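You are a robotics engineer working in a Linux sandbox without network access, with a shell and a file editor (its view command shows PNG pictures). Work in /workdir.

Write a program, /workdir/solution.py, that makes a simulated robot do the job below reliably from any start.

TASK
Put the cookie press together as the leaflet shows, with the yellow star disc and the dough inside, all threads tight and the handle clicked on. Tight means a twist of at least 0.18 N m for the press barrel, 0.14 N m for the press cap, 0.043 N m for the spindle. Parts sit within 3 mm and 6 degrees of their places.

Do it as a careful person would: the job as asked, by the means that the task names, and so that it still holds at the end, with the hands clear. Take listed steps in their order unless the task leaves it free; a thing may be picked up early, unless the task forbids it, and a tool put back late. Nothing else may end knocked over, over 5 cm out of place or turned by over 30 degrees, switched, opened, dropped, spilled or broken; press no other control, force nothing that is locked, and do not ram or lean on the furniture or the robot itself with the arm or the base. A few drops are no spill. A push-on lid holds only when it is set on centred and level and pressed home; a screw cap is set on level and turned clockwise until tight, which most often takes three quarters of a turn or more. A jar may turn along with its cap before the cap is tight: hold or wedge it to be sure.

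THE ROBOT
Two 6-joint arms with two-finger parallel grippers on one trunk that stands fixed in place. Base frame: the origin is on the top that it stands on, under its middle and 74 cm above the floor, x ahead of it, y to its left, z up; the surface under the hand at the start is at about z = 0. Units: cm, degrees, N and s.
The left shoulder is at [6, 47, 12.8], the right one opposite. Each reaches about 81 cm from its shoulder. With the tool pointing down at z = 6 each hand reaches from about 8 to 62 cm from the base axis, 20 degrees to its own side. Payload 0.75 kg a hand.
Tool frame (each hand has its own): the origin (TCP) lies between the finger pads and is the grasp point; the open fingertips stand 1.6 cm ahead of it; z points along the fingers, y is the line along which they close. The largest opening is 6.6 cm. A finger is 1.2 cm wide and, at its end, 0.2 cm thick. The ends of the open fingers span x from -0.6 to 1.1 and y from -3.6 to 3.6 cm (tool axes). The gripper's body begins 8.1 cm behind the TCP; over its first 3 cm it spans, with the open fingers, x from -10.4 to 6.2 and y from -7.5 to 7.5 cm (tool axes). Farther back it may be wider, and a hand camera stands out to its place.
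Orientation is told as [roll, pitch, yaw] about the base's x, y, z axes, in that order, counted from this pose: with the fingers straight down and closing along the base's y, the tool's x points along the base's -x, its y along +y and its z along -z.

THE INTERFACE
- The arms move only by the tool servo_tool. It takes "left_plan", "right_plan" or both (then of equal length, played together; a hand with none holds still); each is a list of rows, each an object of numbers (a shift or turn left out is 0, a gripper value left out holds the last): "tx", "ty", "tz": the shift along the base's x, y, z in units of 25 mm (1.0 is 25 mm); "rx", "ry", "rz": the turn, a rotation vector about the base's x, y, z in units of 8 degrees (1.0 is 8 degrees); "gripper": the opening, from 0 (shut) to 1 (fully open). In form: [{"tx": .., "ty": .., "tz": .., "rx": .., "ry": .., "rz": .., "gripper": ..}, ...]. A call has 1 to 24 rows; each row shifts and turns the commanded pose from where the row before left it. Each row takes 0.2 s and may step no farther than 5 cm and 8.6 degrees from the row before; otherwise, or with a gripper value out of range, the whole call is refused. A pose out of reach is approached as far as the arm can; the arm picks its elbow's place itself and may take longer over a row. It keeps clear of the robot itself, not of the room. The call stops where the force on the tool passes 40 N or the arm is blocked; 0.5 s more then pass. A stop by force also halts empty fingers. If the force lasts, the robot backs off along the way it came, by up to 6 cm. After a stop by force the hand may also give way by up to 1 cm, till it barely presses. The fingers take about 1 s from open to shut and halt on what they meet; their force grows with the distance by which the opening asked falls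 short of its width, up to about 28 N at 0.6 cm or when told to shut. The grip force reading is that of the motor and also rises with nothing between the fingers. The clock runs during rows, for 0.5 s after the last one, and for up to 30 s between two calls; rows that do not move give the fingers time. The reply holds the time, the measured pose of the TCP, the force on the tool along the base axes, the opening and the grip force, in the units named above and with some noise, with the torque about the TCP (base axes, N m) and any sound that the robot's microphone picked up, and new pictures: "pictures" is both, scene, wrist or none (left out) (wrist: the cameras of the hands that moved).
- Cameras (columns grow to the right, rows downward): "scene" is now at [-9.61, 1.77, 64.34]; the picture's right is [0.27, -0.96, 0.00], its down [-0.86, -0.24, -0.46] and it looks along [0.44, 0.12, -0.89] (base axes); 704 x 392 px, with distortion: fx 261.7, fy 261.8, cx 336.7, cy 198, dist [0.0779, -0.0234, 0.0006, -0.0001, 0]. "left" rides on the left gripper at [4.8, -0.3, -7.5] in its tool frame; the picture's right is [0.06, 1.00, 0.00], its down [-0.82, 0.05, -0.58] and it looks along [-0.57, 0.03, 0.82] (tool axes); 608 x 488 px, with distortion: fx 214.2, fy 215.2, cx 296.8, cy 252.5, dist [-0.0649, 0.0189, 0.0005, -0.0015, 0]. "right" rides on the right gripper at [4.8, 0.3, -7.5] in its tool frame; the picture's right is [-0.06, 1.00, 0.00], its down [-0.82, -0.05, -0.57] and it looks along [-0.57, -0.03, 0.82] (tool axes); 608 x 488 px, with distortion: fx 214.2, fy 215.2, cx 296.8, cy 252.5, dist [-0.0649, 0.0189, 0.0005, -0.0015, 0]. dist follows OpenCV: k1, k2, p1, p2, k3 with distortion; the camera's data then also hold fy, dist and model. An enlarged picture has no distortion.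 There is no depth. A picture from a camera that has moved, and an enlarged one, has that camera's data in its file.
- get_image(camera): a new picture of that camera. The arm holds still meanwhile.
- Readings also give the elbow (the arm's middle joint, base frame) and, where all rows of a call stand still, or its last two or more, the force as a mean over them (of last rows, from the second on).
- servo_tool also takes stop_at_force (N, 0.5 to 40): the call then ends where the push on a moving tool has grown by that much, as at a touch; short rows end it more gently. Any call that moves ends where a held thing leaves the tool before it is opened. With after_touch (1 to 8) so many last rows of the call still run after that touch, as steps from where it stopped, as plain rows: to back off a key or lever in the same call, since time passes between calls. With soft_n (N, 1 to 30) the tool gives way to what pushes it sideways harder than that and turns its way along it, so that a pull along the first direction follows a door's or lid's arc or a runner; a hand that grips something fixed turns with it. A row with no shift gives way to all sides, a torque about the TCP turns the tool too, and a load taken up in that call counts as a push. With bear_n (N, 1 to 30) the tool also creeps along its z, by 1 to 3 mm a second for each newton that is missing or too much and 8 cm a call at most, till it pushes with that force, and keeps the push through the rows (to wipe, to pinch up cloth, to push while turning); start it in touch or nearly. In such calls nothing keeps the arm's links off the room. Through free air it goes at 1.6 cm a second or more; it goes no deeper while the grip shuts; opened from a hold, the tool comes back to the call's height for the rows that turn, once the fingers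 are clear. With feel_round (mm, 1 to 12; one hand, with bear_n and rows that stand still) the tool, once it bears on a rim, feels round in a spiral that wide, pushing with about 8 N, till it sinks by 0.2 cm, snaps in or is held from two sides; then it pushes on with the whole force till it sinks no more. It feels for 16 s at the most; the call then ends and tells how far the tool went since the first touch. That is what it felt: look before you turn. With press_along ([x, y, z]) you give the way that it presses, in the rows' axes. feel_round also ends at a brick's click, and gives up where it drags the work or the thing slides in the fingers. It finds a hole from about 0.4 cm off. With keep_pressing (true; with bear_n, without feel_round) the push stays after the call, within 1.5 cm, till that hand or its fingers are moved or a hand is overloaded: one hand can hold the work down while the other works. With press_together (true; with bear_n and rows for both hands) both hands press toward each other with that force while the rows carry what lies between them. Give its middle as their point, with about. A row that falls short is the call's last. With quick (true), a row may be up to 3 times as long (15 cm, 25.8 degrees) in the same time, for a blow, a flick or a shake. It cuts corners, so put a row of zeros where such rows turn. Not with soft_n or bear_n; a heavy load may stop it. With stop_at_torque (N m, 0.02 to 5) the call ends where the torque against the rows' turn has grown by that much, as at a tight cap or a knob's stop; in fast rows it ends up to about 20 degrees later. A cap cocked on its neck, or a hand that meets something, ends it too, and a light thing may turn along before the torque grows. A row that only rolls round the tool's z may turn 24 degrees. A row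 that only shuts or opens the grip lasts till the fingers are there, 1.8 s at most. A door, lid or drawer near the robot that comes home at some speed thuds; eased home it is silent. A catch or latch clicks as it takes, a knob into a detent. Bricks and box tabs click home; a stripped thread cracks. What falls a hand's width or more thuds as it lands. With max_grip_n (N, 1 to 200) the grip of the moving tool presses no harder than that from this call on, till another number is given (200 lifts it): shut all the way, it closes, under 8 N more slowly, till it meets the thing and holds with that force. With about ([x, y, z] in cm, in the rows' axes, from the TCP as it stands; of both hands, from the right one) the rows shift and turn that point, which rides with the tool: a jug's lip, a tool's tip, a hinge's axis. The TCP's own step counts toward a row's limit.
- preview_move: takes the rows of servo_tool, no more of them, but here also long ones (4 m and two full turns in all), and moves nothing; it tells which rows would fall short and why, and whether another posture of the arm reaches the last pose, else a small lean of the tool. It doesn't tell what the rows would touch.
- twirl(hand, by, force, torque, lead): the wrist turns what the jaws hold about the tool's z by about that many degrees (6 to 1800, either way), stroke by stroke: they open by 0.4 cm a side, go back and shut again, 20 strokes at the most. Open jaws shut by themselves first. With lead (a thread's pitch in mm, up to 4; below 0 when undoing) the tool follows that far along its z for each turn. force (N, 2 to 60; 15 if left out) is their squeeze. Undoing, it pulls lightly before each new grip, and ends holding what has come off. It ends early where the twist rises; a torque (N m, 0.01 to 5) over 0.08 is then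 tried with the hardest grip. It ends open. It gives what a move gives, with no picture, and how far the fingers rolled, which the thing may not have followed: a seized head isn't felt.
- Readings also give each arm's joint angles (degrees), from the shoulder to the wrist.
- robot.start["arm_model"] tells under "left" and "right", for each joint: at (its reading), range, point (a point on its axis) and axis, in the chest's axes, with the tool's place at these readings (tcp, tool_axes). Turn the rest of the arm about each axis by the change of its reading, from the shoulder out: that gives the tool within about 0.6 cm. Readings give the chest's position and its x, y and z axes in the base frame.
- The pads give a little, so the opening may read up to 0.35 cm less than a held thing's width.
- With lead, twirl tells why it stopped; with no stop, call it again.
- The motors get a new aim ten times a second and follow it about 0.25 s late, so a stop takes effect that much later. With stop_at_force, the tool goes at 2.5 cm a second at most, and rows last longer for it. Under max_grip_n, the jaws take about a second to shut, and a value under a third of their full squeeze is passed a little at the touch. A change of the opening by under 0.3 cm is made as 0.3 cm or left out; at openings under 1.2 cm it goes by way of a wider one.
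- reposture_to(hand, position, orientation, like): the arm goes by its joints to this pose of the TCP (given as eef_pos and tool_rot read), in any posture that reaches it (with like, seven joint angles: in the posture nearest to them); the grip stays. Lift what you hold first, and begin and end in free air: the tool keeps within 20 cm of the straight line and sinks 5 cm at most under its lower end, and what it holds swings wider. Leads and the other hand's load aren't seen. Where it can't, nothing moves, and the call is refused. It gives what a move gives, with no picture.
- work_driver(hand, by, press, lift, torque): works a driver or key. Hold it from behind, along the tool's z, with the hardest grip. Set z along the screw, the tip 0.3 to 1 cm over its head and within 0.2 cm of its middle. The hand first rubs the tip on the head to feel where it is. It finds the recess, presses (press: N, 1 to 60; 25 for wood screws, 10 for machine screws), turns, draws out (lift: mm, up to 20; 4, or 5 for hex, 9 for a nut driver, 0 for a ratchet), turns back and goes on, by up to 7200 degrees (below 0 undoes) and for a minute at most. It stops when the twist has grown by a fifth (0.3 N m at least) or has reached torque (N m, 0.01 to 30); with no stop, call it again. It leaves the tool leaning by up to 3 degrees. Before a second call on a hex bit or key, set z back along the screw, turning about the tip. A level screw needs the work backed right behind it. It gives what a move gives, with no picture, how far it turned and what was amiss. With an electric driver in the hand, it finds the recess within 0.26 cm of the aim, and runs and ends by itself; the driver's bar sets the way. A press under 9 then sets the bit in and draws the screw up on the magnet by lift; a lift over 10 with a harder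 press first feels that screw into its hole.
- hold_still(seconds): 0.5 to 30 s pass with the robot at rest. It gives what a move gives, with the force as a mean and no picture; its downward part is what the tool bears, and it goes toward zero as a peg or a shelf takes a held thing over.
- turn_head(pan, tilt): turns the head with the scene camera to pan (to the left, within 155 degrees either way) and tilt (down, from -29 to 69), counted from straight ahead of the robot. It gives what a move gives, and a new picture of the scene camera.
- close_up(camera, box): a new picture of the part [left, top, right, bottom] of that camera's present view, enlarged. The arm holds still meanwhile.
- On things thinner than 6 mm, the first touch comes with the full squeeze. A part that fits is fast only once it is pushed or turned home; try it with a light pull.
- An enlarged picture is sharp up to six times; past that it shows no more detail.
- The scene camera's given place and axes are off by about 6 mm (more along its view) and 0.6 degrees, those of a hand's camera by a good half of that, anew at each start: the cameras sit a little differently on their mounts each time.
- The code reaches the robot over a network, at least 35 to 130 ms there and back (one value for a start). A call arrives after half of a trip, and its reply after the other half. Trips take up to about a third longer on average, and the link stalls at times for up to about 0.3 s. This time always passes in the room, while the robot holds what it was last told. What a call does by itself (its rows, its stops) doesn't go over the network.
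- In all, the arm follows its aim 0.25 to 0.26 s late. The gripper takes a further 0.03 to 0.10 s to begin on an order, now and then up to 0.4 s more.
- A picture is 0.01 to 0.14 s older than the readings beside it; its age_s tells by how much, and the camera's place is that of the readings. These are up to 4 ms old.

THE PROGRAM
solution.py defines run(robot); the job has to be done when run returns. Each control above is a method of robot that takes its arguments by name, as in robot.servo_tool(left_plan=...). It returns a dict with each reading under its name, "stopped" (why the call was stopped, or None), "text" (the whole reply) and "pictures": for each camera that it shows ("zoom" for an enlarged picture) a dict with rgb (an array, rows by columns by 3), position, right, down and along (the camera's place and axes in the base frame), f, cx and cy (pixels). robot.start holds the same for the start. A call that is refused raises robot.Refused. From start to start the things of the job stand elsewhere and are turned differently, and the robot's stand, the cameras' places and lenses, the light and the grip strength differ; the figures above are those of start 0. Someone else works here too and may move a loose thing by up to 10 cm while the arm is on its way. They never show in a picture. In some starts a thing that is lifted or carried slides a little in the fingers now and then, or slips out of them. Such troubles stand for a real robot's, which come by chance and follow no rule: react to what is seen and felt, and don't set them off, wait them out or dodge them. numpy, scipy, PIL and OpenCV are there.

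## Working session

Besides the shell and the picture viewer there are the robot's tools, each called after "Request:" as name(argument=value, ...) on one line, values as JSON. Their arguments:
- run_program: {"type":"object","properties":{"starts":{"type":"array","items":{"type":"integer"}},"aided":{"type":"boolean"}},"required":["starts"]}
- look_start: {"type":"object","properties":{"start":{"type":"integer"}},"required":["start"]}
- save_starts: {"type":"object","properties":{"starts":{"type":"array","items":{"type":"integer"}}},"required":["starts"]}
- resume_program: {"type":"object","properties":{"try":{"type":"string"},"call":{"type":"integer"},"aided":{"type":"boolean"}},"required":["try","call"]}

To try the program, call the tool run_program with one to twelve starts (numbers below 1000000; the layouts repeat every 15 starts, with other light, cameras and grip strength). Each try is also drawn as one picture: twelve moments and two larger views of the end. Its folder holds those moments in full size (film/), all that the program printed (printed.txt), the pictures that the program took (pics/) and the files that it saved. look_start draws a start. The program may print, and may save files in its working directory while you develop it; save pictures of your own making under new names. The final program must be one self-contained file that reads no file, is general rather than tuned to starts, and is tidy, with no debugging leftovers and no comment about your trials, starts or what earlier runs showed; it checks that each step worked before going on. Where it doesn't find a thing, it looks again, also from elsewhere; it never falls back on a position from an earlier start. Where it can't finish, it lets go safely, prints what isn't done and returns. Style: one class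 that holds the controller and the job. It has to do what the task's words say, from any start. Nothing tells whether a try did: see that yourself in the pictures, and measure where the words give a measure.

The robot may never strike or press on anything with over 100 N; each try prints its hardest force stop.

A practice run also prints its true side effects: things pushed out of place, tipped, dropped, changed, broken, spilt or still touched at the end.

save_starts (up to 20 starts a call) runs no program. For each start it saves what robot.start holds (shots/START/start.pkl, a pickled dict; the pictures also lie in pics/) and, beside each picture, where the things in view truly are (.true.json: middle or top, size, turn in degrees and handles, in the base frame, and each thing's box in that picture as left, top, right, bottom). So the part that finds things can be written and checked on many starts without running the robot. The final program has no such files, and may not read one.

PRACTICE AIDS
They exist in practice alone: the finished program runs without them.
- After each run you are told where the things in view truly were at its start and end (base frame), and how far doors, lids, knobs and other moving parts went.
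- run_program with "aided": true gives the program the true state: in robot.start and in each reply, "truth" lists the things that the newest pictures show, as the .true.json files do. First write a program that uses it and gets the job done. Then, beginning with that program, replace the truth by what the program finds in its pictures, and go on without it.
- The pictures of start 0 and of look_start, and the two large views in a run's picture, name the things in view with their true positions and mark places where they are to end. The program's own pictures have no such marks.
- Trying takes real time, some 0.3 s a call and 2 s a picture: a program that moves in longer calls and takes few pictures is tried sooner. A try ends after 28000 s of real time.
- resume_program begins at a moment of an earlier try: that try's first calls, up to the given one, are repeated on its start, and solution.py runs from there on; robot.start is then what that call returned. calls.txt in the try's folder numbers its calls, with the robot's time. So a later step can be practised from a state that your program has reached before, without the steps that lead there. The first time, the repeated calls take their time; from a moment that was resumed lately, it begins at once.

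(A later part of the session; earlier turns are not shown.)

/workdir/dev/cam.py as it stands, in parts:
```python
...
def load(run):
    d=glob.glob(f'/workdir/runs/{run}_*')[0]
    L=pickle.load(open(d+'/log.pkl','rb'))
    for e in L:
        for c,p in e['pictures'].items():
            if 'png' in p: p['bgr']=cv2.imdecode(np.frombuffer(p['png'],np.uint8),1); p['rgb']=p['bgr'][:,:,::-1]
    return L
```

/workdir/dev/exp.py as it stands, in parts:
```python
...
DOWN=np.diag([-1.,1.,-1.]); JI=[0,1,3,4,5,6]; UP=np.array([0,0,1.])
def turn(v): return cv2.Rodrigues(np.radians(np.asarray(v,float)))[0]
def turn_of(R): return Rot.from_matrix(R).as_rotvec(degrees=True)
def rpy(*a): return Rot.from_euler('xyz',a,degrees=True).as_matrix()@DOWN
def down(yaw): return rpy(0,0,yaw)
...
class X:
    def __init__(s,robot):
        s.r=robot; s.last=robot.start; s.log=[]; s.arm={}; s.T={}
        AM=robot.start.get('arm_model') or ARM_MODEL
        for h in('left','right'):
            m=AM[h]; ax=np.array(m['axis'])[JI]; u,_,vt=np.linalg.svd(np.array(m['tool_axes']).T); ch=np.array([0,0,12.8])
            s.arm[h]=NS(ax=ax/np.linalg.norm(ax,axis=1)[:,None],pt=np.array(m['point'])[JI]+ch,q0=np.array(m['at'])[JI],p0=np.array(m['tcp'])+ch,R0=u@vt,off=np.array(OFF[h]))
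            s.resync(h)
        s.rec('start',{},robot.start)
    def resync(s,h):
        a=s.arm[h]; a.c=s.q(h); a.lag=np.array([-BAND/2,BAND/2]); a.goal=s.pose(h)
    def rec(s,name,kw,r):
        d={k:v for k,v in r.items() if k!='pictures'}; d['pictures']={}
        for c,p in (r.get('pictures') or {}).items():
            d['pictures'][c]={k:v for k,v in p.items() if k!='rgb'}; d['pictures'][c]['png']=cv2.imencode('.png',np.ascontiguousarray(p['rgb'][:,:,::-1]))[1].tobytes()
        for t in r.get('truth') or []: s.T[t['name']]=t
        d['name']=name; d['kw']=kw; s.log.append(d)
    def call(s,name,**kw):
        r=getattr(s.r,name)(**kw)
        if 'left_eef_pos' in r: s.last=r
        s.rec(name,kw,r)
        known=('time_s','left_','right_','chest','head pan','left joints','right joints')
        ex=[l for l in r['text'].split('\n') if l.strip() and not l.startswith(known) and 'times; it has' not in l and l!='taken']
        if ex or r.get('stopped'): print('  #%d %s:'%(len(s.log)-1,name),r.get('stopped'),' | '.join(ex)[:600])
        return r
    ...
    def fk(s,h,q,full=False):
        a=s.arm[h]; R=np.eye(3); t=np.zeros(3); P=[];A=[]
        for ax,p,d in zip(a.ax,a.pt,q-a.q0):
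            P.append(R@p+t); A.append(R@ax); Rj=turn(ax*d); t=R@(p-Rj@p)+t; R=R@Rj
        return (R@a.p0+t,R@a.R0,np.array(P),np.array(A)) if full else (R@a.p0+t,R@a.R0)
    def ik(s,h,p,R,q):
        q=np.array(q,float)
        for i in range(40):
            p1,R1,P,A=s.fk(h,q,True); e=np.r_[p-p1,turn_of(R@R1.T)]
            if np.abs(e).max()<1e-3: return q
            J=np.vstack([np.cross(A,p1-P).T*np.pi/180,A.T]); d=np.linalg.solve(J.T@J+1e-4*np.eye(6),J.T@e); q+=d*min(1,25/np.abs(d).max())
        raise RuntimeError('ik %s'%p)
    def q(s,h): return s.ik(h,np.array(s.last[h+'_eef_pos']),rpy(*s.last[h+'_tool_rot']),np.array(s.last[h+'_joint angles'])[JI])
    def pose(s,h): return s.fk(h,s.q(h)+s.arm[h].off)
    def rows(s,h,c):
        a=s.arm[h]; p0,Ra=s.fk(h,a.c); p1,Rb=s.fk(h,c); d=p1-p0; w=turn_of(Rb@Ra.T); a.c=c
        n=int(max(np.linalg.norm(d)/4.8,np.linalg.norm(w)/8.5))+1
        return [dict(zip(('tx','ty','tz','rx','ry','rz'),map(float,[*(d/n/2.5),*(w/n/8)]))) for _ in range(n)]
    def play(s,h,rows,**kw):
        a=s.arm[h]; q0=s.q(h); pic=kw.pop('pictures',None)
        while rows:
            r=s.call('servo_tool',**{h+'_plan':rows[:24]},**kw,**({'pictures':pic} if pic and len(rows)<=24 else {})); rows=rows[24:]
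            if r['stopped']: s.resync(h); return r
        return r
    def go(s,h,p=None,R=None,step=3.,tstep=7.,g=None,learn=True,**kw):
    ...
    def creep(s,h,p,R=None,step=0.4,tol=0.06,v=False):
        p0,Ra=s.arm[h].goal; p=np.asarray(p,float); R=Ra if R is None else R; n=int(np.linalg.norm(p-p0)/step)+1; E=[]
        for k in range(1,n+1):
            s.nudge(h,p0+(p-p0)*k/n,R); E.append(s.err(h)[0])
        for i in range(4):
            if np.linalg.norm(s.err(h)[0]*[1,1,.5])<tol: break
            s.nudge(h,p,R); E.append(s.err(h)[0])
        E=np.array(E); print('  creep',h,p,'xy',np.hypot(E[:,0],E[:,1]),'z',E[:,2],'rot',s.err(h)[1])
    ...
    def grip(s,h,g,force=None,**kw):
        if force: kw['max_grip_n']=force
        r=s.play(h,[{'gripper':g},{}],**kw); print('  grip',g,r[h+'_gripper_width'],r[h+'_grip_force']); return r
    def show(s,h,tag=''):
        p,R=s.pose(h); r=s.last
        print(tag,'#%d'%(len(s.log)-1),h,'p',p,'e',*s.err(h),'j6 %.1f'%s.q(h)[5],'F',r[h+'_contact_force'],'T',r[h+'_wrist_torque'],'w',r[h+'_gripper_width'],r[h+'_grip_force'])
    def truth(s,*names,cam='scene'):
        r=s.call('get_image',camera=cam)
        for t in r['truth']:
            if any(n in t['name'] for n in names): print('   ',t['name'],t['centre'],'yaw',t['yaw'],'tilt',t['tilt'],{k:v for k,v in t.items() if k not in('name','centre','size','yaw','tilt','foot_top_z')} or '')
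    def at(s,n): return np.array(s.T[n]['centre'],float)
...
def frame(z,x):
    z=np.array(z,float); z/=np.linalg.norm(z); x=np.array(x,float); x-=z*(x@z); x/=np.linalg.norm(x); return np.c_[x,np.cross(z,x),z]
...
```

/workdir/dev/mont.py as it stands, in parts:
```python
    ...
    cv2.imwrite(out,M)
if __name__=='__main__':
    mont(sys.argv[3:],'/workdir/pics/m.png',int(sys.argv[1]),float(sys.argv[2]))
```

Request:
run_program(starts=[0], aided=true)

```text
start 0: the program ran to its end; ended at 63 s after 30 calls; force stops 0; side effects: none; picture: runs/013_start0/film.png
truly, at the start (base frame, cm): press foot ring middle [16.3, 6.3, 1.4], turned -105.0 degrees; star disc middle [-0.5, 21.3, 2.4], turned -69.0 degrees; dough log middle [11.2, 30.2, 3.6], turned -85.0 degrees; piston middle [19.3, -5.3, 1.4], turned -88.0 degrees; press barrel middle [19.2, 19.3, 2.5], turned -171.0 degrees; press cap middle [4.5, -26.0, 1.3], turned -122.0 degrees; spindle middle [18.4, -12.6, 5.8], turned -94.0 degrees; press handle middle [30.5, -0.5, 1.2], turned -127.0 degrees; dough saucer middle [20.5, 33.0, 0.4], turned -90.0 degrees; leaflet middle [47.1, -15.8, 13.3], turned -90.0 degrees; flower disc middle [-0.6, 29.1, 2.4], turned -89.0 degrees; spindle block middle [18.4, -12.6, 1.8], turned -94.0 degrees
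truly, at the end (base frame, cm): press foot ring middle [16.3, 6.3, 1.4], turned -105.0 degrees; star disc middle [-0.5, 21.3, 2.4], turned -69.0 degrees; dough log middle [11.2, 30.2, 3.6], turned -85.0 degrees; piston middle [19.3, -5.3, 1.4], turned -88.0 degrees; press barrel middle [19.2, 19.3, 2.5], turned -171.0 degrees; press cap middle [4.5, -26.0, 1.3], turned -122.0 degrees; spindle middle [18.4, -12.6, 5.8], turned -94.0 degrees; press handle middle [30.5, -0.5, 1.2], turned -127.0 degrees; spindle block middle [18.4, -12.6, 1.8], turned -94.0 degrees; ribbon disc middle [-0.3, 13.5, 2.4], turned -49.0 degrees; leaflet middle [47.1, -15.8, 13.3], turned -90.0 degrees; dough saucer middle [20.5, 33.0, 0.4], turned -90.0 degrees; disc board middle [-0.5, 21.3, 1.1], turned -89.0 degrees; flower disc middle [-0.6, 29.1, 2.4], turned -89.0 degrees
-1 lag [-0.39 -0.95 -0.39  0.43 -0.31 -0.56] tau [ 0.08  1.25 -0.04  0.15 -0.68  0.03] F [1.1, -3.6, -2.0] [-0.02, 0.1, 0.02]
j4 1 lag [-0.37 -0.97 -0.19  0.61 -0.36 -0.51] tau [0.47 1.92 2.18 0.25 0.44 0.01] F [-2.1, 2.4, -5.9] [-0.22, -0.13, 0.0]
j4 -1 lag [-0.35 -0.92 -0.1   0.62 -0.34 -0.29] tau [ 0.08  1.17 -1.17 -0.08 -1.32  0.  ] F [2.6, -7.6, -0.2] [0.28, 0.0, 0.03]
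j5 1 lag [-0.39 -0.95 -0.08  0.87 -0.31 -0.23] tau [ 0.04  0.84 -1.07  0.08 -1.09 -0.  ] F [2.3, -6.3, 0.2] [0.2, 0.17, 0.0]
j5 -1 lag [-0.37 -0.95 -0.08  0.8  -0.33 -0.91] tau [ 0.21  0.94  0.2   0.15 -0.46  0.01] F [0.2, -1.9, -2.1] [-0.15, -0.01, 0.0]
  #18 servo_tool: None left hand out of reach, approached as far as the arm can: row 15 (row 15: joint 6 at its end (1 is at the shoulder); short by 0.1 cm and 7.0 degrees)
roll+ lag [ 0.11 -0.91  0.82  0.22 -1.85 16.64] tau [ 0.16  1.03  3.01  0.07  1.68 -0.02] F [-3.4, 7.9, -4.9] [-0.11, -0.12, -0.02]
roll- lag [ 0.   -0.92  0.19  0.57 -0.41 15.78] tau [ 0.13  0.57 -1.05  0.03 -1.18  0.01] F [1.7, -5.3, -0.2] [-0.08, -0.04, 0.01]
roll+ lag [ 0.37 -0.99  0.94 -0.26 -1.95 16.53] tau [ 0.28  0.73  2.32  0.1   1.53 -0.01] F [-3.0, 5.9, -3.0] [0.17, -0.02, 0.01]
roll- lag [-0.03 -0.98  0.24  0.72 -0.37 15.35] tau [-0.17 -0.35 -3.03 -0.06 -2.03  0.  ] F [4.2, -9.8, 3.8] [0.14, 0.16, 0.0]
waist- lag [ 0.04 -0.72  0.03  0.68 -0.47 16.01] tau [-0.3   1.34  3.58  0.06  2.   -0.01] F [-7.1, 6.7, -5.7] [-0.14, 0.0, -0.03]
waist+ lag [-0.05 -1.   -0.21  0.69 -0.1  15.69] tau [ 0.43  0.49 -2.23  0.07 -2.18  0.  ] F [2.5, -9.3, 0.5] [-0.22, -0.17, 0.0]
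waist- lag [-0.11 -0.73 -0.24  0.63 -0.26 15.75] tau [ 0.06  1.09  1.01  0.12  0.38 -0.02] F [-0.4, 0.2, -2.1] [0.1, 0.23, -0.02]
waist+ lag [ 0.21 -0.97  0.07  0.59 -0.31 16.07] tau [-0.03  0.39 -0.48 -0.1  -0.7  -0.  ] F [1.1, -2.6, -0.6] [-0.12, -0.13, 0.0]
still lag [ 0.21 -0.97  0.07  0.59 -0.31 16.07] tau [ 0.12  0.67 -0.01 -0.02 -0.48 -0.  ] F [0.4, -1.8, -1.5] [-0.12, -0.13, 0.0]
still lag [ 0.21 -0.97  0.07  0.59 -0.31 16.07] tau [ 0.13  1.    0.05  0.01 -0.58 -0.02] F [0.7, -2.5, -2.0] [-0.1, -0.09, -0.02]
still lag [ 0.21 -0.97  0.07  0.59 -0.31 16.07] tau [ 0.19  0.78 -0.13  0.02 -0.61  0.02] F [0.5, -2.6, -1.5] [-0.1, -0.12, 0.02]
hold lag [ 0.21 -0.97  0.07  0.59 -0.31 16.07] tau [ 0.21  0.81 -0.18  0.03 -0.69 -0.01] F [0.6, -2.8, -1.6] [-0.14, -0.12, -0.01]
hold lag [ 0.21 -0.97  0.07  0.59 -0.31 16.07] tau [ 0.44  1.04 -0.07  0.17 -0.71 -0.01] F [0.2, -3.3, -2.0] [-0.12, -0.08, -0.01]
```

```bash
cd /workdir; head -17 runs/013_start0/printed.txt | cut -c1-200
```

```text
s lag [-0.32  0.5  -1.32  0.68 -0.05 -0.07] tau [0.13 0.59 3.68 0.13 2.61 0.01] F [-3.7, 11.3, -2.8] [0.22, 0.12, 0.01]
all 1 lag [-0.02  0.08  0.42  0.75 -0.34 -0.05] tau [-0.01 -1.42 -1.22 -0.08 -0.24 -0.  ] F [0.2, -0.7, 3.2] [-0.16, -0.15, -0.01]
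all -1 lag [-0.5  -1.35 -0.28  0.47 -0.75 -0.71] tau [ 0.06  2.3   1.32  0.2  -0.01  0.05] F [0.4, -1.8, -4.4] [0.19, 0.19, 0.05]
all 1 lag [-0.28 -0.17  0.59  0.7  -0.07 -0.11] tau [ 0.16 -1.06 -1.26 -0.04 -0.5  -0.04] F [0.1, -1.8, 2.3] [-0.18, -0.17, -0.05]
all -1 lag [-0.48 -1.35 -0.45  0.73 -0.17 -0.48] tau [0.11 2.29 1.5  0.26 0.03 0.01] F [0.1, -1.0, -4.9] [0.04, 0.18, 0.0]
j0 1 lag [-0.08 -1.35 -0.3   0.66 -0.21 -0.17] tau [-0.12  2.47  1.19 -0.07 -0.53  0.  ] F [1.0, -2.2, -5.7] [-0.18, -0.12, 0.0]
j0 -1 lag [-0.12 -1.12 -0.12  0.67 -0.62 -0.19] tau [-0.2   2.39  2.08 -0.05  0.14  0.01] F [0.0, 1.3, -6.5] [-0.24, -0.12, 0.0]
j1 1 lag [-0.07 -0.12 -0.18  0.61 -0.35 -0.1 ] tau [0.1  0.6  3.28 0.14 2.22 0.  ] F [-4.1, 10.0, -3.5] [0.0, 0.01, 0.0]
j1 -1 lag [-0.15 -1.2  -0.2   0.73 -0.34 -0.22] tau [ 0.05  1.19 -1.12  0.1  -1.37 -0.  ] F [2.7, -7.3, -0.6] [0.11, 0.16, -0.01]
j2 1 lag [-0.23 -0.99  0.08  0.72 -0.34 -0.3 ] tau [ 0.15 -0.33 -4.11 -0.01 -2.73 -0.01] F [4.9, -13.8, 4.4] [0.23, 0.13, 0.0]
j2 -1 lag [-0.19 -0.91 -0.45  0.75 -0.38 -0.36] tau [-0.71  1.68  1.68 -0.15  0.23  0.  ] F [1.0, 2.2, -4.9] [-0.27, 0.04, -0.03]
j3 1 lag [-0.39 -0.95 -0.39  1.14 -0.32 -0.68] tau [-0.45  1.58  0.45 -0.33 -0.29 -0.06] F [2.1, -2.5, -2.4] [0.27, -0.02, -0.04]
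j3 -1 lag [-0.39 -0.95 -0.39  0.43 -0.31 -0.56] tau [ 0.08  1.25 -0.04  0.15 -0.68  0.03] F [1.1, -3.6, -2.0] [-0.02, 0.1, 0.02]
j4 1 lag [-0.37 -0.97 -0.19  0.61 -0.36 -0.51] tau [0.47 1.92 2.18 0.25 0.44 0.01] F [-2.1, 2.4, -5.9] [-0.22, -0.13, 0.0]
j4 -1 lag [-0.35 -0.92 -0.1   0.62 -0.34 -0.29] tau [ 0.08  1.17 -1.17 -0.08 -1.32  0.  ] F [2.6, -7.6, -0.2] [0.28, 0.0, 0.03]
j5 1 lag [-0.39 -0.95 -0.08  0.87 -0.31 -0.23] tau [ 0.04  0.84 -1.07  0.08 -1.09 -0.  ] F [2.3, -6.3, 0.2] [0.2, 0.17, 0.0]
j5 -1 lag [-0.37 -0.95 -0.08  0.8  -0.33 -0.91] tau [ 0.21  0.94  0.2   0.15 -0.46  0.01] F [0.2, -1.9, -2.1] [-0.15, -0.01, 0.0]
```

```bash
cd /workdir/dev; cat > b1.py <<'EOF'
import sys; from cam import load
from exp import *
class Fake: pass
def replay(run,h='left',dp=np.zeros(3),R0=None,N=999):
    L=load(run); r=Fake(); r.start=dict(L[0]); r.start['pictures']={}; x=X(r)
    p,R=x.fk(h,x.q(h)); c=x.q(h); out=[]; p=p+dp
    print(p,L[0][h+'_tool_rot'])
    if R0 is not None: R=R0
    for i,e in enumerate(L[1:N],1):
        if e['name']!='servo_tool' or h+'_plan' not in e['kw']: continue
        for row in e['kw'][h+'_plan']:
            g=lambda *k:np.array([row.get(a,0) for a in k],float)
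            p=p+g('tx','ty','tz')*2.5; R=turn(g('rx','ry','rz')*8)@R; c=x.ik(h,p,R,c)
        x.last=e; m=x.q(h); p1,R1,P,A=x.fk(h,m,True)
        out.append((i,c-m,p-p1,turn_of(R@R1.T),m))
    return out
if __name__=='__main__':
    for run,N in(('013',18),('009',200),('008',200)):
      for R0 in(None,DOWN):
        o=replay(run,R0=R0,N=N); lag=np.array([a[1] for a in o]); print(run,len(o),lag.mean(0),lag.std(0))
    import pickle,glob
    for k in range(15):
        s=pickle.load(open(f'../shots/{k}/start.pkl','rb')); print(s['left_eef_pos'],s['left_tool_rot'],s['right_eef_pos'],s['right_tool_rot'])
EOF
python3 b1.py
```

```text
[31.67 42.41 30.09] [0.3, 0.8, 0.0]
013 17 [-0.28 -0.81 -0.2   0.7  -0.33 -0.35] [0.14 0.52 0.39 0.15 0.16 0.25]
[31.67 42.41 30.09] [0.3, 0.8, 0.0]
013 17 [ 0.06 -1.17  0.33 -0.01 -1.01  0.06] [0.14 0.54 0.37 0.15 0.19 0.23]
[19.18 19.36 16.92] [-0.4, -0.2, -148.1]
009 36 [ 0.09 -0.93  1.72  0.   -1.51 -0.5 ] [0.45 0.81 0.6  0.72 0.89 0.77]
[19.18 19.36 16.92] [-0.4, -0.2, -148.1]
009 36 [  0.1   -0.86   1.63   0.01  -1.37 147.61] [0.32 0.77 0.51 0.41 0.72 0.53]
[31.67 42.41 30.09] [0.3, 0.8, 0.0]
008 40 [ 0.29  0.33 -0.01 -0.62 -0.58  0.69] [0.27 0.66 0.51 0.59 0.68 0.79]
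[31.67 42.41 30.09] [0.3, 0.8, 0.0]
008 40 [-0.06  0.28  0.02  0.01 -0.73  0.  ] [0.24 0.59 0.32 0.39 0.29 0.56]
[31.67, 42.41, 30.09] [0.3, 0.8, 0.0] [39.52, -46.94, 20.3] [-0.1, 0.8, 0.0]
[29.81, 19.04, 30.24] [0.7, 0.5, -0.2] [27.49, -8.85, 27.32] [-0.7, 0.4, 0.2]
[30.34, 18.07, 24.2] [0.8, 0.6, -0.3] [37.32, -18.57, 21.54] [-0.6, 0.5, 0.3]
[32.0, 14.8, 25.87] [0.8, 0.7, -0.2] [33.33, -11.16, 21.42] [-0.6, 0.7, 0.4]
[33.26, 11.52, 21.4] [0.9, 0.7, -0.3] [32.89, -12.79, 24.39] [-0.7, 0.5, 0.3]
[32.39, 13.94, 21.51] [0.7, 0.5, -0.3] [33.15, -11.77, 21.45] [-0.8, 0.6, 0.3]
[26.22, 32.63, 33.51] [0.5, 0.5, 0.0] [28.95, 0.42, 21.37] [-0.8, 0.4, 0.3]
[34.33, 7.95, 24.3] [0.8, 0.6, -0.2] [31.95, -14.98, 26.83] [-0.8, 0.5, 0.2]
[27.39, 22.36, 31.1] [0.6, 0.6, -0.1] [34.47, -7.31, 21.35] [-0.8, 0.6, 0.3]
[35.07, 3.26, 21.31] [0.9, 0.6, -0.3] [28.62, -20.62, 30.36] [-0.6, 0.7, 0.3]
[35.01, 22.72, 21.5] [0.7, 0.7, -0.1] [32.85, -12.75, 21.47] [-0.7, 0.6, 0.4]
[29.5, 19.53, 29.28] [0.7, 0.5, -0.1] [28.78, -1.74, 21.34] [-0.8, 0.5, 0.4]
[32.43, 13.91, 25.93] [0.8, 0.6, -0.2] [34.32, -7.82, 21.32] [-0.8, 0.7, 0.4]
[32.54, 26.29, 28.72] [0.6, 0.7, -0.1] [35.06, -4.22, 21.3] [-0.9, 0.6, 0.2]
[36.79, 19.56, 21.5] [0.6, 0.7, -0.2] [37.37, -18.4, 21.48] [-0.6, 0.7, 0.2]
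```

```bash
cd /workdir; python3 - <<'EOF'
s=open('dev/exp.py').read()
s=s.replace("""            s.resync(h)
        s.rec('start'""","""            s.resync(h)
            if robot.start['time_s']<0.05:
                a=s.arm[h]; p=np.array(robot.start[h+'_eef_pos'])+[0,0,.4]; a.c=s.ik(h,p,DOWN,a.c); a.lag+=a.c-s.q(h)
        s.rec('start'""")
open('dev/exp.py','w').write(s)
EOF
cat dev/exp.py > solution.py; cat >> solution.py <<'EOF'
def jmove(x,h,c,step=5,still=1,**kw):
    a=x.arm[h]; c0=a.c.copy(); n=int(np.abs(c-c0).max()/step)+1; rows=[]
    for k in range(1,n+1): rows+=x.rows(h,c0+(c-c0)*k/n)
    x.play(h,rows+[{}]*still,**kw)
def job(x):
    h='left'; a=x.arm[h]
    def wig(t):
        c0=a.c.copy(); L=[]
        for s in(1,-1,1,-1):
            jmove(x,h,c0+s*2*np.ones(6)); L.append(a.c-x.q(h))
        L=np.array(L); jmove(x,h,c0); mid=L.mean(0)
        p,R=x.fk(h,c0); p1,R1=x.fk(h,c0-mid)
        print(t,'mid',mid,'band',L[::2].mean(0)-L[1::2].mean(0),'cart',p-p1,turn_of(R@R1.T))
    def roll(deg,step=23):
        n=int(abs(deg)/step+.999); R=x.fk(h,a.c)[1]; w=R[:,2]*deg/n/8; m0=x.q(h); p0=x.pose(h)[0]; t=x.last['time_s']
        x.call('servo_tool',**{h+'_plan':[dict(rx=w[0],ry=w[1],rz=w[2])]*n}); a.c[5]-=deg
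        print('roll',deg,x.q(h)-m0,x.pose(h)[0]-p0,x.last['time_s']-t)
    wig('start')
    x.go(h,(28,12,20),down(0)); wig('site'); c1=a.c.copy()
    roll(200); roll(-280); roll(280); roll(-200)
    p,R=x.fk(h,a.c); t=x.last['time_s']; m0=x.q(h)
    r=x.call('reposture_to',hand=h,position=[float(v) for v in p],orientation=[float(v) for v in Rot.from_matrix(R@DOWN).as_euler('xyz',degrees=True)],like=x.last['left_joint angles']); print(x.last['time_s']-t,x.q(h)-m0,a.c-x.q(h))
    wig('reposture')
    x.go(h,(28,12,4),down(0)); wig('low'); x.go(h,(28,12,3),down(0))
    x.call('servo_tool',left_plan=[{'tz':-.1}]*10,stop_at_force=12); x.show(h); m=x.q(h); a.c=m.copy()
    jmove(x,h,x.ik(h,x.fk(h,a.c)[0]+UP*3,x.fk(h,a.c)[1],a.c)); wig('after force stop')
    x.go(h,(28,12,2.2),down(0))
    x.call('servo_tool',left_plan=[{}]*6,bear_n=12); x.show(h); m=x.q(h); print('assumed',a.c-m); a.c=m.copy()
    jmove(x,h,x.ik(h,x.fk(h,a.c)[0]+UP*3,x.fk(h,a.c)[1],a.c)); wig('after bear')
    x.go(h,(28,12,20),down(0)); wig('site')
    x.go(h,(15,30,6),down(0)); wig('near')
    x.go(h,(15,30,20),down(0)); x.go(h,(25,-2,20),down(0)); wig('far')
EOF
```

```text
(no output)
```

Request:
run_program(starts=[0], aided=true)

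```text
start 0: the program ran to its end; ended at 84 s after 62 calls; force stops 0; side effects: none; picture: runs/014_start0/film.png
truly, at the start (base frame, cm): press foot ring middle [16.3, 6.3, 1.4], turned -105.0 degrees; star disc middle [-0.5, 21.3, 2.4], turned -69.0 degrees; dough log middle [11.2, 30.2, 3.6], turned -85.0 degrees; piston middle [19.3, -5.3, 1.4], turned -88.0 degrees; press barrel middle [19.2, 19.3, 2.5], turned -171.0 degrees; press cap middle [4.5, -26.0, 1.3], turned -122.0 degrees; spindle middle [18.4, -12.6, 5.8], turned -94.0 degrees; press handle middle [30.5, -0.5, 1.2], turned -127.0 degrees; dough saucer middle [20.5, 33.0, 0.4], turned -90.0 degrees; leaflet middle [47.1, -15.8, 13.3], turned -90.0 degrees; flower disc middle [-0.6, 29.1, 2.4], turned -89.0 degrees; spindle block middle [18.4, -12.6, 1.8], turned -94.0 degrees
truly, at the end (base frame, cm): press foot ring middle [16.3, 6.3, 1.4], turned -105.0 degrees; star disc middle [-0.5, 21.3, 2.4], turned -69.0 degrees; dough log middle [11.2, 30.2, 3.6], turned -85.0 degrees; piston middle [19.3, -5.3, 1.4], turned -88.0 degrees; press barrel middle [19.2, 19.3, 2.5], turned -171.0 degrees; press cap middle [4.5, -26.0, 1.3], turned -122.0 degrees; spindle middle [18.4, -12.6, 5.8], turned -94.0 degrees; press handle middle [30.5, -0.5, 1.2], turned -127.0 degrees; spindle block middle [18.4, -12.6, 1.8], turned -94.0 degrees; leaflet middle [47.1, -15.8, 13.3], turned -90.0 degrees; ribbon disc middle [-0.3, 13.5, 2.4], turned -49.0 degrees; disc board middle [-0.5, 21.3, 1.1], turned -89.0 degrees; dough saucer middle [20.5, 33.0, 0.4], turned -90.0 degrees; flower disc middle [-0.6, 29.1, 2.4], turned -89.0 degrees
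start mid [-0.17 -0.48 -0.54  0.13  0.08 -0.18] band [0.51 0.98 0.73 0.27 0.41 0.61] cart [-0.05  0.04  0.49] [-0.3  -0.9  -0.04]
site mid [ 0.13 -0.53 -0.93  0.02 -0.14  0.09] band [0.33 1.06 1.09 0.33 0.1  0.19] cart [ 0.09 -0.33  0.87] [-1.36 -0.83 -0.04]
roll 200 [  -0.02    0.41    0.09    0.48    0.07 -199.64] [-0.14 -0.07 -0.34] 2.3999999999999986
roll -280 [ -0.12   0.16  -0.09   0.16   0.21 278.87] [ 0.02  0.03 -0.07] 3.200000000000003
roll 280 [   0.11    0.1    -0.08   -0.32   -0.17 -278.87] [ 0.07 -0.07 -0.03] 3.1999999999999993
roll -200 [  0.     0.05  -0.06   0.13   0.52 199.2 ] [-0.11  0.1  -0.01] 2.3000000000000007
0.7999999999999972 [-0.02 -0.04  0.06  0.05 -0.1   0.08] [-0.04 -0.44 -0.64 -0.11 -0.17  0.38]
reposture mid [-0.13 -1.11 -0.1   0.11 -0.15 -0.13] band [0.2  1.59 0.52 0.29 0.38 0.02] cart [0.02 0.07 0.87] [-1.21 -0.62  0.01]
low mid [ 0.1  -0.88 -0.35  0.1  -0.1  -0.04] band [-0.01  1.77  0.17  0.3   0.77  0.19] cart [ 0.12 -0.39  0.8 ] [-1.18 -0.64 -0.08]
  #29 servo_tool: stopped in row 9 (left hand): the force on the tool changed by as much as was asked; the commanded pose now lies on the row's line, as far along as the tool got stopped in row 9 (left hand): the force on the tool changed by as much as was asked; the commanded pose now lies on the row's line, as far along as the tool got
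 #29 left p [28.12 11.95  1.67] e [ 0.12 -0.05 -1.33] [ 0.5  -0.03 -0.43] j6 59.2 F [-1.5, 2.0, -0.9] T [-0.25, -0.23, -0.03] w 6.6 0.1
after force stop mid [-0.1  -0.17  0.04  0.02 -0.68 -0.29] band [0.03 1.69 0.56 0.19 0.47 0.06] cart [ 0.18 -0.17  0.1 ] [-0.7  -0.41 -0.18]
 #37 left p [27.87 11.98  1.7 ] e [-0.13 -0.02 -0.5 ] [-0.9  -0.17  0.56] j6 59.7 F [-1.7, 2.5, 21.1] T [0.69, 0.14, -0.02] w 6.6 0.1
assumed [-0.16 -0.39 -0.92 -0.02  1.73 -0.22]
after bear mid [-0.13 -1.61 -0.54  0.07  1.01 -0.36] band [0.16 1.47 1.15 0.46 0.42 0.31] cart [ 0.18 -0.16  1.4 ] [-1.01 -0.55 -0.21]
site mid [ 0.21 -1.2  -0.83  0.04  0.76 -0.09] band [0.01 1.39 0.71 0.37 0.35 0.25] cart [-0.19 -0.01  1.31] [-1.1  -0.64 -0.29]
near mid [-0.01 -1.29 -0.96  0.19  1.64 -0.39] band [-0.1   0.96  0.77  0.38  0.43 -0.06] cart [ 0.04 -0.19  0.86] [-0.62 -0.14 -0.29]
far mid [ 0.1  -0.82 -1.83  0.1   1.3  -0.03] band [-0.31  1.36  0.91  0.29  0.19  0.03] cart [-0.18  0.11  1.68] [-1.29 -0.39 -0.17]
```

```bash
cd /workdir; cat runs/014_start0/printed.txt | cut -c1-250
```

```text
start mid [-0.17 -0.48 -0.54  0.13  0.08 -0.18] band [0.51 0.98 0.73 0.27 0.41 0.61] cart [-0.05  0.04  0.49] [-0.3  -0.9  -0.04]
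site mid [ 0.13 -0.53 -0.93  0.02 -0.14  0.09] band [0.33 1.06 1.09 0.33 0.1  0.19] cart [ 0.09 -0.33  0.87] [-1.36 -0.83 -0.04]
roll 200 [  -0.02    0.41    0.09    0.48    0.07 -199.64] [-0.14 -0.07 -0.34] 2.3999999999999986
roll -280 [ -0.12   0.16  -0.09   0.16   0.21 278.87] [ 0.02  0.03 -0.07] 3.200000000000003
roll 280 [   0.11    0.1    -0.08   -0.32   -0.17 -278.87] [ 0.07 -0.07 -0.03] 3.1999999999999993
roll -200 [  0.     0.05  -0.06   0.13   0.52 199.2 ] [-0.11  0.1  -0.01] 2.3000000000000007
0.7999999999999972 [-0.02 -0.04  0.06  0.05 -0.1   0.08] [-0.04 -0.44 -0.64 -0.11 -0.17  0.38]
reposture mid [-0.13 -1.11 -0.1   0.11 -0.15 -0.13] band [0.2  1.59 0.52 0.29 0.38 0.02] cart [0.02 0.07 0.87] [-1.21 -0.62  0.01]
low mid [ 0.1  -0.88 -0.35  0.1  -0.1  -0.04] band [-0.01  1.77  0.17  0.3   0.77  0.19] cart [ 0.12 -0.39  0.8 ] [-1.18 -0.64 -0.08]
  #29 servo_tool: stopped in row 9 (left hand): the force on the tool changed by as much as was asked; the commanded pose now lies on the row's line, as far along as the tool got stopped in row 9 (left hand): the force on the tool changed by as much 
 #29 left p [28.12 11.95  1.67] e [ 0.12 -0.05 -1.33] [ 0.5  -0.03 -0.43] j6 59.2 F [-1.5, 2.0, -0.9] T [-0.25, -0.23, -0.03] w 6.6 0.1
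after force stop mid [-0.1  -0.17  0.04  0.02 -0.68 -0.29] band [0.03 1.69 0.56 0.19 0.47 0.06] cart [ 0.18 -0.17  0.1 ] [-0.7  -0.41 -0.18]
 #37 left p [27.87 11.98  1.7 ] e [-0.13 -0.02 -0.5 ] [-0.9  -0.17  0.56] j6 59.7 F [-1.7, 2.5, 21.1] T [0.69, 0.14, -0.02] w 6.6 0.1
assumed [-0.16 -0.39 -0.92 -0.02  1.73 -0.22]
after bear mid [-0.13 -1.61 -0.54  0.07  1.01 -0.36] band [0.16 1.47 1.15 0.46 0.42 0.31] cart [ 0.18 -0.16  1.4 ] [-1.01 -0.55 -0.21]
site mid [ 0.21 -1.2  -0.83  0.04  0.76 -0.09] band [0.01 1.39 0.71 0.37 0.35 0.25] cart [-0.19 -0.01  1.31] [-1.1  -0.64 -0.29]
near mid [-0.01 -1.29 -0.96  0.19  1.64 -0.39] band [-0.1   0.96  0.77  0.38  0.43 -0.06] cart [ 0.04 -0.19  0.86] [-0.62 -0.14 -0.29]
far mid [ 0.1  -0.82 -1.83  0.1   1.3  -0.03] band [-0.31  1.36  0.91  0.29  0.19  0.03] cart [-0.18  0.11  1.68] [-1.29 -0.39 -0.17]
```

```bash
cd /workdir; cat dev/exp.py > solution.py; cat >> solution.py <<'EOF'
def job(x):
    for h,sg in(('left',1),('right',-1)):
        a=x.arm[h]; x.go(h,(24,sg*24,26),down(-sg*50)); 
    for h,sg in(('left',1),('right',-1)):
        a=x.arm[h]; p0,R0=x.fk(h,a.c)
        for P in[(14,0,12),(12,0,12),(10,0,12),(8,0,12),(12,0,4),(10,0,4),(8,0,4),(12,0,25),(8,0,25),(18,0,27),(22,0,27),(22,0,23),(0,sg*9,3),(0,sg*12,3),(-4,sg*12,3)]:
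            d=(np.array(P)-p0)/2.5; out=[]
            for yaw in(-150,-100,-50,0,50,100,150):
                w=turn_of(R0.T@R0); 
                rows=[dict(tx=d[0],ty=d[1],tz=0,rz=yaw/8),dict(tz=d[2])]
                r=x.r.preview_move(**{h+'_plan':[{k:float(v) for k,v in r.items()} for r in rows]})
                out.append(r['text'].replace('\n',' '))
            print(h,P,[ 'ok' if 'short by' not in o else o[:0]+('self' if 'itself' in o else 'X') for o in out])
            for o in out:
                if 'short by' in o: print('     ',o[:330]); break
        print(out[0])
EOF
```

```text
(no output)
```

Request:
run_program(starts=[0], aided=true)

```text
start 0: the program ran to its end; ended at 21 s after 212 calls; force stops 0; side effects: none; picture: runs/015_start0/film.png
truly, at the start (base frame, cm): press foot ring middle [16.3, 6.3, 1.4], turned -105.0 degrees; star disc middle [-0.5, 21.3, 2.4], turned -69.0 degrees; dough log middle [11.2, 30.2, 3.6], turned -85.0 degrees; piston middle [19.3, -5.3, 1.4], turned -88.0 degrees; press barrel middle [19.2, 19.3, 2.5], turned -171.0 degrees; press cap middle [4.5, -26.0, 1.3], turned -122.0 degrees; spindle middle [18.4, -12.6, 5.8], turned -94.0 degrees; press handle middle [30.5, -0.5, 1.2], turned -127.0 degrees; dough saucer middle [20.5, 33.0, 0.4], turned -90.0 degrees; leaflet middle [47.1, -15.8, 13.3], turned -90.0 degrees; flower disc middle [-0.6, 29.1, 2.4], turned -89.0 degrees; spindle block middle [18.4, -12.6, 1.8], turned -94.0 degrees
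truly, at the end (base frame, cm): press foot ring middle [16.3, 6.3, 1.4], turned -105.0 degrees; star disc middle [-0.5, 21.3, 2.4], turned -69.0 degrees; dough log middle [11.2, 30.2, 3.6], turned -85.0 degrees; piston middle [19.3, -5.3, 1.4], turned -88.0 degrees; press barrel middle [19.2, 19.3, 2.5], turned -171.0 degrees; press cap middle [4.5, -26.0, 1.3], turned -122.0 degrees; spindle middle [18.4, -12.6, 5.8], turned -94.0 degrees; press handle middle [30.5, -0.5, 1.2], turned -127.0 degrees; dough saucer middle [20.5, 33.0, 0.4], turned -90.0 degrees; spindle block middle [18.4, -12.6, 1.8], turned -94.0 degrees; leaflet middle [47.1, -15.8, 13.3], turned -90.0 degrees; flower disc middle [-0.6, 29.1, 2.4], turned -89.0 degrees; disc board middle [-0.5, 21.3, 1.1], turned -89.0 degrees; ribbon disc middle [-0.3, 13.5, 2.4], turned -49.0 degrees
 (12, 0, 4) ['X', 'ok', 'ok', 'ok', 'ok', 'ok', 'ok']
      right hand would fall short: row 1, 2 (row 1: joint 6 at its end (1 is at the shoulder); short by 1.5 cm and 9.0 degrees; another posture of the arm reaches the last pose)
right (10, 0, 4) ['X', 'ok', 'ok', 'ok', 'ok', 'ok', 'X']
      right hand would fall short: row 1, 2 (row 1: joint 6 at its end (1 is at the shoulder); short by 2.0 cm and 10.0 degrees; another posture of the arm reaches the last pose)
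right (8, 0, 4) ['X', 'X', 'ok', 'X', 'X', 'ok', 'X']
      right hand would fall short: row 1, 2 (row 1: joint 6 at its end (1 is at the shoulder); short by 2.5 cm and 12.0 degrees; no clear posture reaches the last pose from here)
right (12, 0, 25) ['X', 'ok', 'ok', 'ok', 'ok', 'ok', 'ok']
      right hand would fall short: row 1, 2 (row 1: joint 6 at its end (1 is at the shoulder); short by 1.5 cm and 9.0 degrees; another posture of the arm reaches the last pose)
right (8, 0, 25) ['X', 'ok', 'ok', 'ok', 'ok', 'ok', 'ok']
      right hand would fall short: row 1, 2 (row 1: joint 6 at its end (1 is at the shoulder); short by 2.5 cm and 12.0 degrees; another posture of the arm reaches the last pose)
right (18, 0, 27) ['X', 'ok', 'ok', 'ok', 'ok', 'ok', 'ok']
      right hand would fall short: row 1, 2 (row 1: joint 6 at its end (1 is at the shoulder); short by 0.4 cm and 2.0 degrees; no clear posture reaches the last pose from here; it does with the tool turned by [13.0, 8.0, 0.0] degrees about the base axes)
right (22, 0, 27) ['ok', 'ok', 'ok', 'ok', 'ok', 'ok', 'ok']
right (22, 0, 23) ['ok', 'ok', 'ok', 'ok', 'ok', 'ok', 'ok']
right (0, -9, 3) ['X', 'ok', 'X', 'ok', 'X', 'X', 'X']
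      right hand would fall short: row 1, 2 (row 1: joint 6 at its end (1 is at the shoulder); short by 4.1 cm and 22.0 degrees; another posture of the arm reaches the last pose)
right (0, -12, 3) ['X', 'ok', 'ok', 'ok', 'X', 'ok', 'ok']
      right hand would fall short: row 1, 2 (row 1: joint 6 at its end (1 is at the shoulder); short by 3.9 cm and 22.0 degrees; another posture of the arm reaches the last pose)
right (-4, -12, 3) ['X', 'ok', 'ok', 'ok', 'X', 'ok', 'ok']
      right hand would fall short: row 1, 2 (row 1: joint 6 at its end (1 is at the shoulder); short by 5.4 cm and 26.0 degrees; another posture of the arm reaches the last pose)
right hand would fall short: row 1, 2 (row 1: joint 6 at its end (1 is at the shoulder); short by 5.4 cm and 26.0 degrees; another posture of the arm reaches the last pose)
```

```bash
cd /workdir; cat runs/015_start0/printed.txt | cut -c1-300 | head -40
```

```text
left (14, 0, 12) ['ok', 'ok', 'ok', 'ok', 'ok', 'ok', 'X']
      left hand would fall short: row 1, 2 (row 1: joint 6 at its end (1 is at the shoulder); short by 1.0 cm and 5.0 degrees; no clear posture reaches the last pose from here; it does with the tool turned by [3.0, -15.0, 0.0] degrees about the base axes)
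left (12, 0, 12) ['ok', 'ok', 'ok', 'ok', 'ok', 'ok', 'X']
      left hand would fall short: row 1, 2 (row 1: joint 6 at its end (1 is at the shoulder); short by 1.4 cm and 8.0 degrees; another posture of the arm reaches the last pose)
left (10, 0, 12) ['ok', 'ok', 'ok', 'ok', 'ok', 'ok', 'X']
      left hand would fall short: row 1, 2 (row 1: joint 6 at its end (1 is at the shoulder); short by 1.8 cm and 10.0 degrees; another posture of the arm reaches the last pose)
left (8, 0, 12) ['ok', 'ok', 'ok', 'ok', 'ok', 'ok', 'X']
      left hand would fall short: row 1, 2 (row 1: joint 6 at its end (1 is at the shoulder); short by 2.2 cm and 11.0 degrees; another posture of the arm reaches the last pose)
left (12, 0, 4) ['ok', 'ok', 'ok', 'ok', 'ok', 'ok', 'X']
      left hand would fall short: row 1, 2 (row 1: joint 6 at its end (1 is at the shoulder); short by 1.4 cm and 8.0 degrees; another posture of the arm reaches the last pose)
left (10, 0, 4) ['X', 'ok', 'ok', 'ok', 'ok', 'ok', 'X']
      left hand would fall short: row 2 (row 2: the arm would meet the robot's body; short by 1.0 cm and 0.0 degrees; no clear posture reaches the last pose from here; it does with the tool turned by [-13.0, -7.0, 0.0] degrees about the base axes)
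left (8, 0, 4) ['X', 'ok', 'X', 'X', 'ok', 'X', 'X']
      left hand would fall short: row 2 (row 2: the arm would meet the robot's body; short by 6.9 cm and 0.0 degrees; no clear posture reaches the last pose from here; it does with the tool turned by [-13.0, -7.0, 0.0] degrees about the base axes)
left (12, 0, 25) ['ok', 'ok', 'ok', 'ok', 'ok', 'ok', 'X']
      left hand would fall short: row 1, 2 (row 1: joint 6 at its end (1 is at the shoulder); short by 1.4 cm and 8.0 degrees; no clear posture reaches the last pose from here; it does with the tool turned by [-8.0, -12.0, 0.0] degrees about the base axes)
left (8, 0, 25) ['ok', 'ok', 'ok', 'ok', 'ok', 'ok', 'X']
      left hand would fall short: row 1, 2 (row 1: joint 6 at its end (1 is at the shoulder); short by 2.2 cm and 11.0 degrees; another posture of the arm reaches the last pose)
left (18, 0, 27) ['ok', 'ok', 'ok', 'ok', 'ok', 'ok', 'X']
      left hand would fall short: row 2 (row 2: joint 6 at its end (1 is at the shoulder); short by 0.5 cm and 1.0 degrees; no clear posture reaches the last pose from here; it does with the tool turned by [-8.0, -12.0, 0.0] degrees about the base axes)
left (22, 0, 27) ['ok', 'ok', 'ok', 'ok', 'ok', 'ok', 'ok']
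left (22, 0, 23) ['ok', 'ok', 'ok', 'ok', 'ok', 'ok', 'ok']
left (0, 9, 3) ['X', 'X', 'X', 'ok', 'X', 'ok', 'X']
      left hand would fall short: row 2 (row 2: the arm would meet the robot's body; short by 8.7 cm and 0.0 degrees; no clear posture reaches the last pose from here)
left (0, 12, 3) ['ok', 'ok', 'X', 'ok', 'ok', 'ok', 'X']
      left hand would fall short: row 2 (row 2: the arm would meet the robot's body; short by 9.0 cm and 0.0 degrees; no clear posture reaches the last pose from here; it does with the tool turned by [-12.0, -9.0, 0.0] degrees about the base axes)
left (-4, 12, 3) ['ok', 'ok', 'X', 'ok', 'ok', 'ok', 'X']
      left hand would fall short: row 2 (row 2: the arm would meet the robot's body; short by 21.6 cm and 0.0 degrees; no clear posture reaches the last pose from here; it does with the tool turned by [9.0, -12.0, 0.0] degrees about the base axes)
every row is in reach
right (14, 0, 12) ['X', 'ok', 'ok', 'ok', 'ok', 'ok', 'ok']
      right hand would fall short: row 1, 2 (row 1: joint 6 at its end (1 is at the shoulder); short by 1.1 cm and 7.0 degrees; no clear posture reaches the last pose from here; it does with the tool turned by [3.0, 15.0, 0.0] degrees about the base axes)
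right (12, 0, 12) ['X', 'ok', 'ok', 'ok', 'ok', 'ok', 'ok']
      right hand would fall short: row 1, 2 (row 1: joint 6 at its end (1 is at the shoulder); short by 1.5 cm and 9.0 degrees; another posture of the arm reaches the last pose)
right (10, 0, 12) ['X', 'ok', 'ok', 'ok', 'ok', 'ok', 'ok']
      right hand would fall short: row 1, 2 (row 1: joint 6 at its end (1 is at the shoulder); short by 2.0 cm and 10.0 degrees; another posture of the arm reaches the last pose)
right (8, 0, 12) ['X', 'ok', 'ok', 'ok', 'ok', 'ok', 'ok']
      right hand would fall short: row 1, 2 (row 1: joint 6 at its end (1 is at the shoulder); short by 2.5 cm and 12.0 degrees; another posture of the arm reaches the last pose)
right (12, 0, 4) ['X', 'ok', 'ok', 'ok', 'ok', 'ok', 'ok']
      right hand would fall short: row 1, 2 (row 1: joint 6 at its end (1 is at the shoulder); short by 1.5 cm and 9.0 degrees; another posture of the arm reaches the last pose)
right (10, 0, 4) ['X', 'ok', 'ok', 'ok', 'ok', 'ok', 'X']
```

```bash
cd /workdir; cat >> dev/exp.py <<'EOF'
def jmove(x,h,c,step=5,still=1,**kw):
    a=x.arm[h]; c0=a.c.copy(); n=int(np.abs(c-c0).max()/step)+1; rows=[]
    for k in range(1,n+1): rows+=x.rows(h,c0+(c-c0)*k/n)
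    return x.play(h,rows+[{}]*still,**kw)
def roll(x,h,deg,step=23,dz=0,still=0,**kw):
    """clockwise from above > 0"""
    a=x.arm[h]; n=int(abs(deg)/step+.999); p,R=x.fk(h,a.c); w=R[:,2]*deg/n/8
    row=dict(rx=w[0],ry=w[1],rz=w[2]); 
    if dz: row['tz']=dz/n/2.5
    r=x.call('servo_tool',**{h+'_plan':[row]*n+[{}]*still},**kw); a.c[5]-=deg
    if dz: a.c=x.ik(h,p+UP*dz,turn(R[:,2]*deg)@R,a.c)
    a.goal=(a.goal[0]+UP*dz,turn(-UP*deg)@a.goal[1]); return r
def shift(x,h,d,still=2,n=1,**kw):
    a=x.arm[h]; p,R=x.fk(h,a.c); d=np.array(d,float); a.c=x.ik(h,p+d,R,a.c); d=d/2.5/n
    return x.call('servo_tool',**{h+'_plan':[dict(tx=d[0],ty=d[1],tz=d[2])]*n+[{}]*still},**kw)
def twist(x,h): return -float(np.array(x.last[h+'_wrist_torque'])@rpy(*x.last[h+'_tool_rot'])[:,2])
def resume(x,h,c):
    a=x.arm[h]; a.c=np.array(c[0]); a.lag=np.array(c[1]); a.goal=(np.array(c[2]),np.array(c[3]))
def mark(x):
    print('MARK',len(x.log)-1,{h:[np.round(v,5).tolist() for v in (a.c,a.lag,*a.goal)] for h,a in x.arm.items()})
def yaw_for(x,h,p,j6):
    q=x.ik(h,np.array(p,float),down(0),x.q(h)*[1,1,1,1,1,0]); return j6-q[5]
def rel(x,a,b):
    x.call('get_image',camera='scene'); A,B=x.T[a],x.T[b]
    print('     ',a,A['centre'],A['yaw'],A['tilt'],'|',B['centre'],B['yaw'],B['tilt'],'rel',(A['yaw']-B['yaw']+180)%360-180)
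def brief(x,h,tag=''):
    p,R=x.pose(h); r=x.last
    print(tag,'#%d'%(len(x.log)-1),p,'tilt',R[:2,2]*57.3,'j6 %.0f'%x.q(h)[5],'F',r[h+'_contact_force'],'tw %.2f'%twist(x,h),'w',r[h+'_gripper_width'])
EOF
cat dev/exp.py > solution.py; cat >> solution.py <<'EOF'
def job(x):
    h='left'; ring=x.at('press foot ring'); b=x.at('press barrel'); d=x.at('star disc'); S=np.array([12.5,-1,0])
    x.go(h,(ring[0],ring[1],16),down(0),g=1); x.go(h,(ring[0],ring[1],5.5)); x.creep(h,(ring[0],ring[1],3.0)); x.grip(h,0,20)
    x.go(h,(ring[0],ring[1],6)); x.go(h,S+UP*6); x.go(h,S+UP*4); x.creep(h,S+UP*3.0); x.grip(h,1); x.go(h,S+UP*16); x.truth('ring'); ring=x.at('press foot ring')
    x.go(h,(d[0],d[1],16),down(0)); x.go(h,(d[0],d[1],6)); x.creep(h,(d[0],d[1],3.8)); x.grip(h,0,15); x.go(h,(d[0],d[1],14)); x.go(h,(12,10,14)); x.go(h,(ring[0],ring[1],9)); x.truth('star')
    o=x.at('star disc')-x.pose(h)[0]; print(o)
    x.go(h,(ring[0]-o[0],ring[1]-o[1],6)); x.creep(h,(ring[0]-o[0],ring[1]-o[1],4.45)); x.grip(h,0.9); x.go(h,(ring[0],ring[1],14),g=1); x.truth('star','ring'); ring=x.at('press foot ring')
    a=np.array([np.cos(np.radians(9)),np.sin(np.radians(9)),0]); al=np.radians(45)
    Rg=frame(-UP*np.cos(al)+a*np.sin(al),-UP)
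    x.go(h,(b[0],b[1],14),down(9)); 
    x.go(h,b-Rg[:,2]*4+UP*6,Rg)
    x.go(h,b+UP*4); x.creep(h,b+UP*0.2,step=1)
    x.grip(h,0,28)
    x.go(h,b+UP*9)
    Rv=turn(np.cross(a,-UP)*90)@Rg
    x.go(h,b+UP*10,Rv); x.truth('barrel')
    x.go(h,(b[0],b[1],7)); x.creep(h,(b[0],b[1],5.2)); x.truth('barrel')
    x.grip(h,1); x.truth('barrel')
    x.go(h,np.array((b[0],b[1],5.2))-Rv[:,2]*6); x.go(h,x.arm[h].goal[0]+UP*8); x.go(h,(b[0],b[1],17),down(0)); x.truth('barrel')
    b=x.at('press barrel')
    x.go(h,(b[0],b[1],13)); x.creep(h,(b[0],b[1],9.5),step=1); x.grip(h,0,200); x.truth('barrel')
    x.go(h,(b[0],b[1],15)); x.go(h,(ring[0],ring[1],15),down(yaw_for(x,h,ring+UP*12,160))); x.go(h,(ring[0],ring[1],13.5)); x.truth('barrel'); x.show(h)
    o=x.at('press barrel')-x.pose(h)[0]; print(o)
    x.creep(h,(ring[0]-o[0],ring[1]-o[1],12.1)); x.truth('barrel','ring'); brief(x,h)
    for k in range(2): shift(x,h,(0,0,-.25)); brief(x,h)
    for k in range(2):
        for i in range(4):
            roll(x,h,80,step=10,dz=-0.3*80/360); brief(x,h); rel(x,'press barrel','press foot ring')
        x.grip(h,1); z=x.pose(h)[0][2]; shift(x,h,(0,0,.5)); roll(x,h,-320); brief(x,h); x.truth('barrel'); b=x.at('press barrel')
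        x.creep(h,(b[0],b[1],b[2]+4.3)); x.grip(h,0,200); brief(x,h); rel(x,'press barrel','press foot ring')
        for k in range(2): shift(x,h,(0,0,-.25)); brief(x,h)
    mark(x)
EOF
```

```text
(no output)
```

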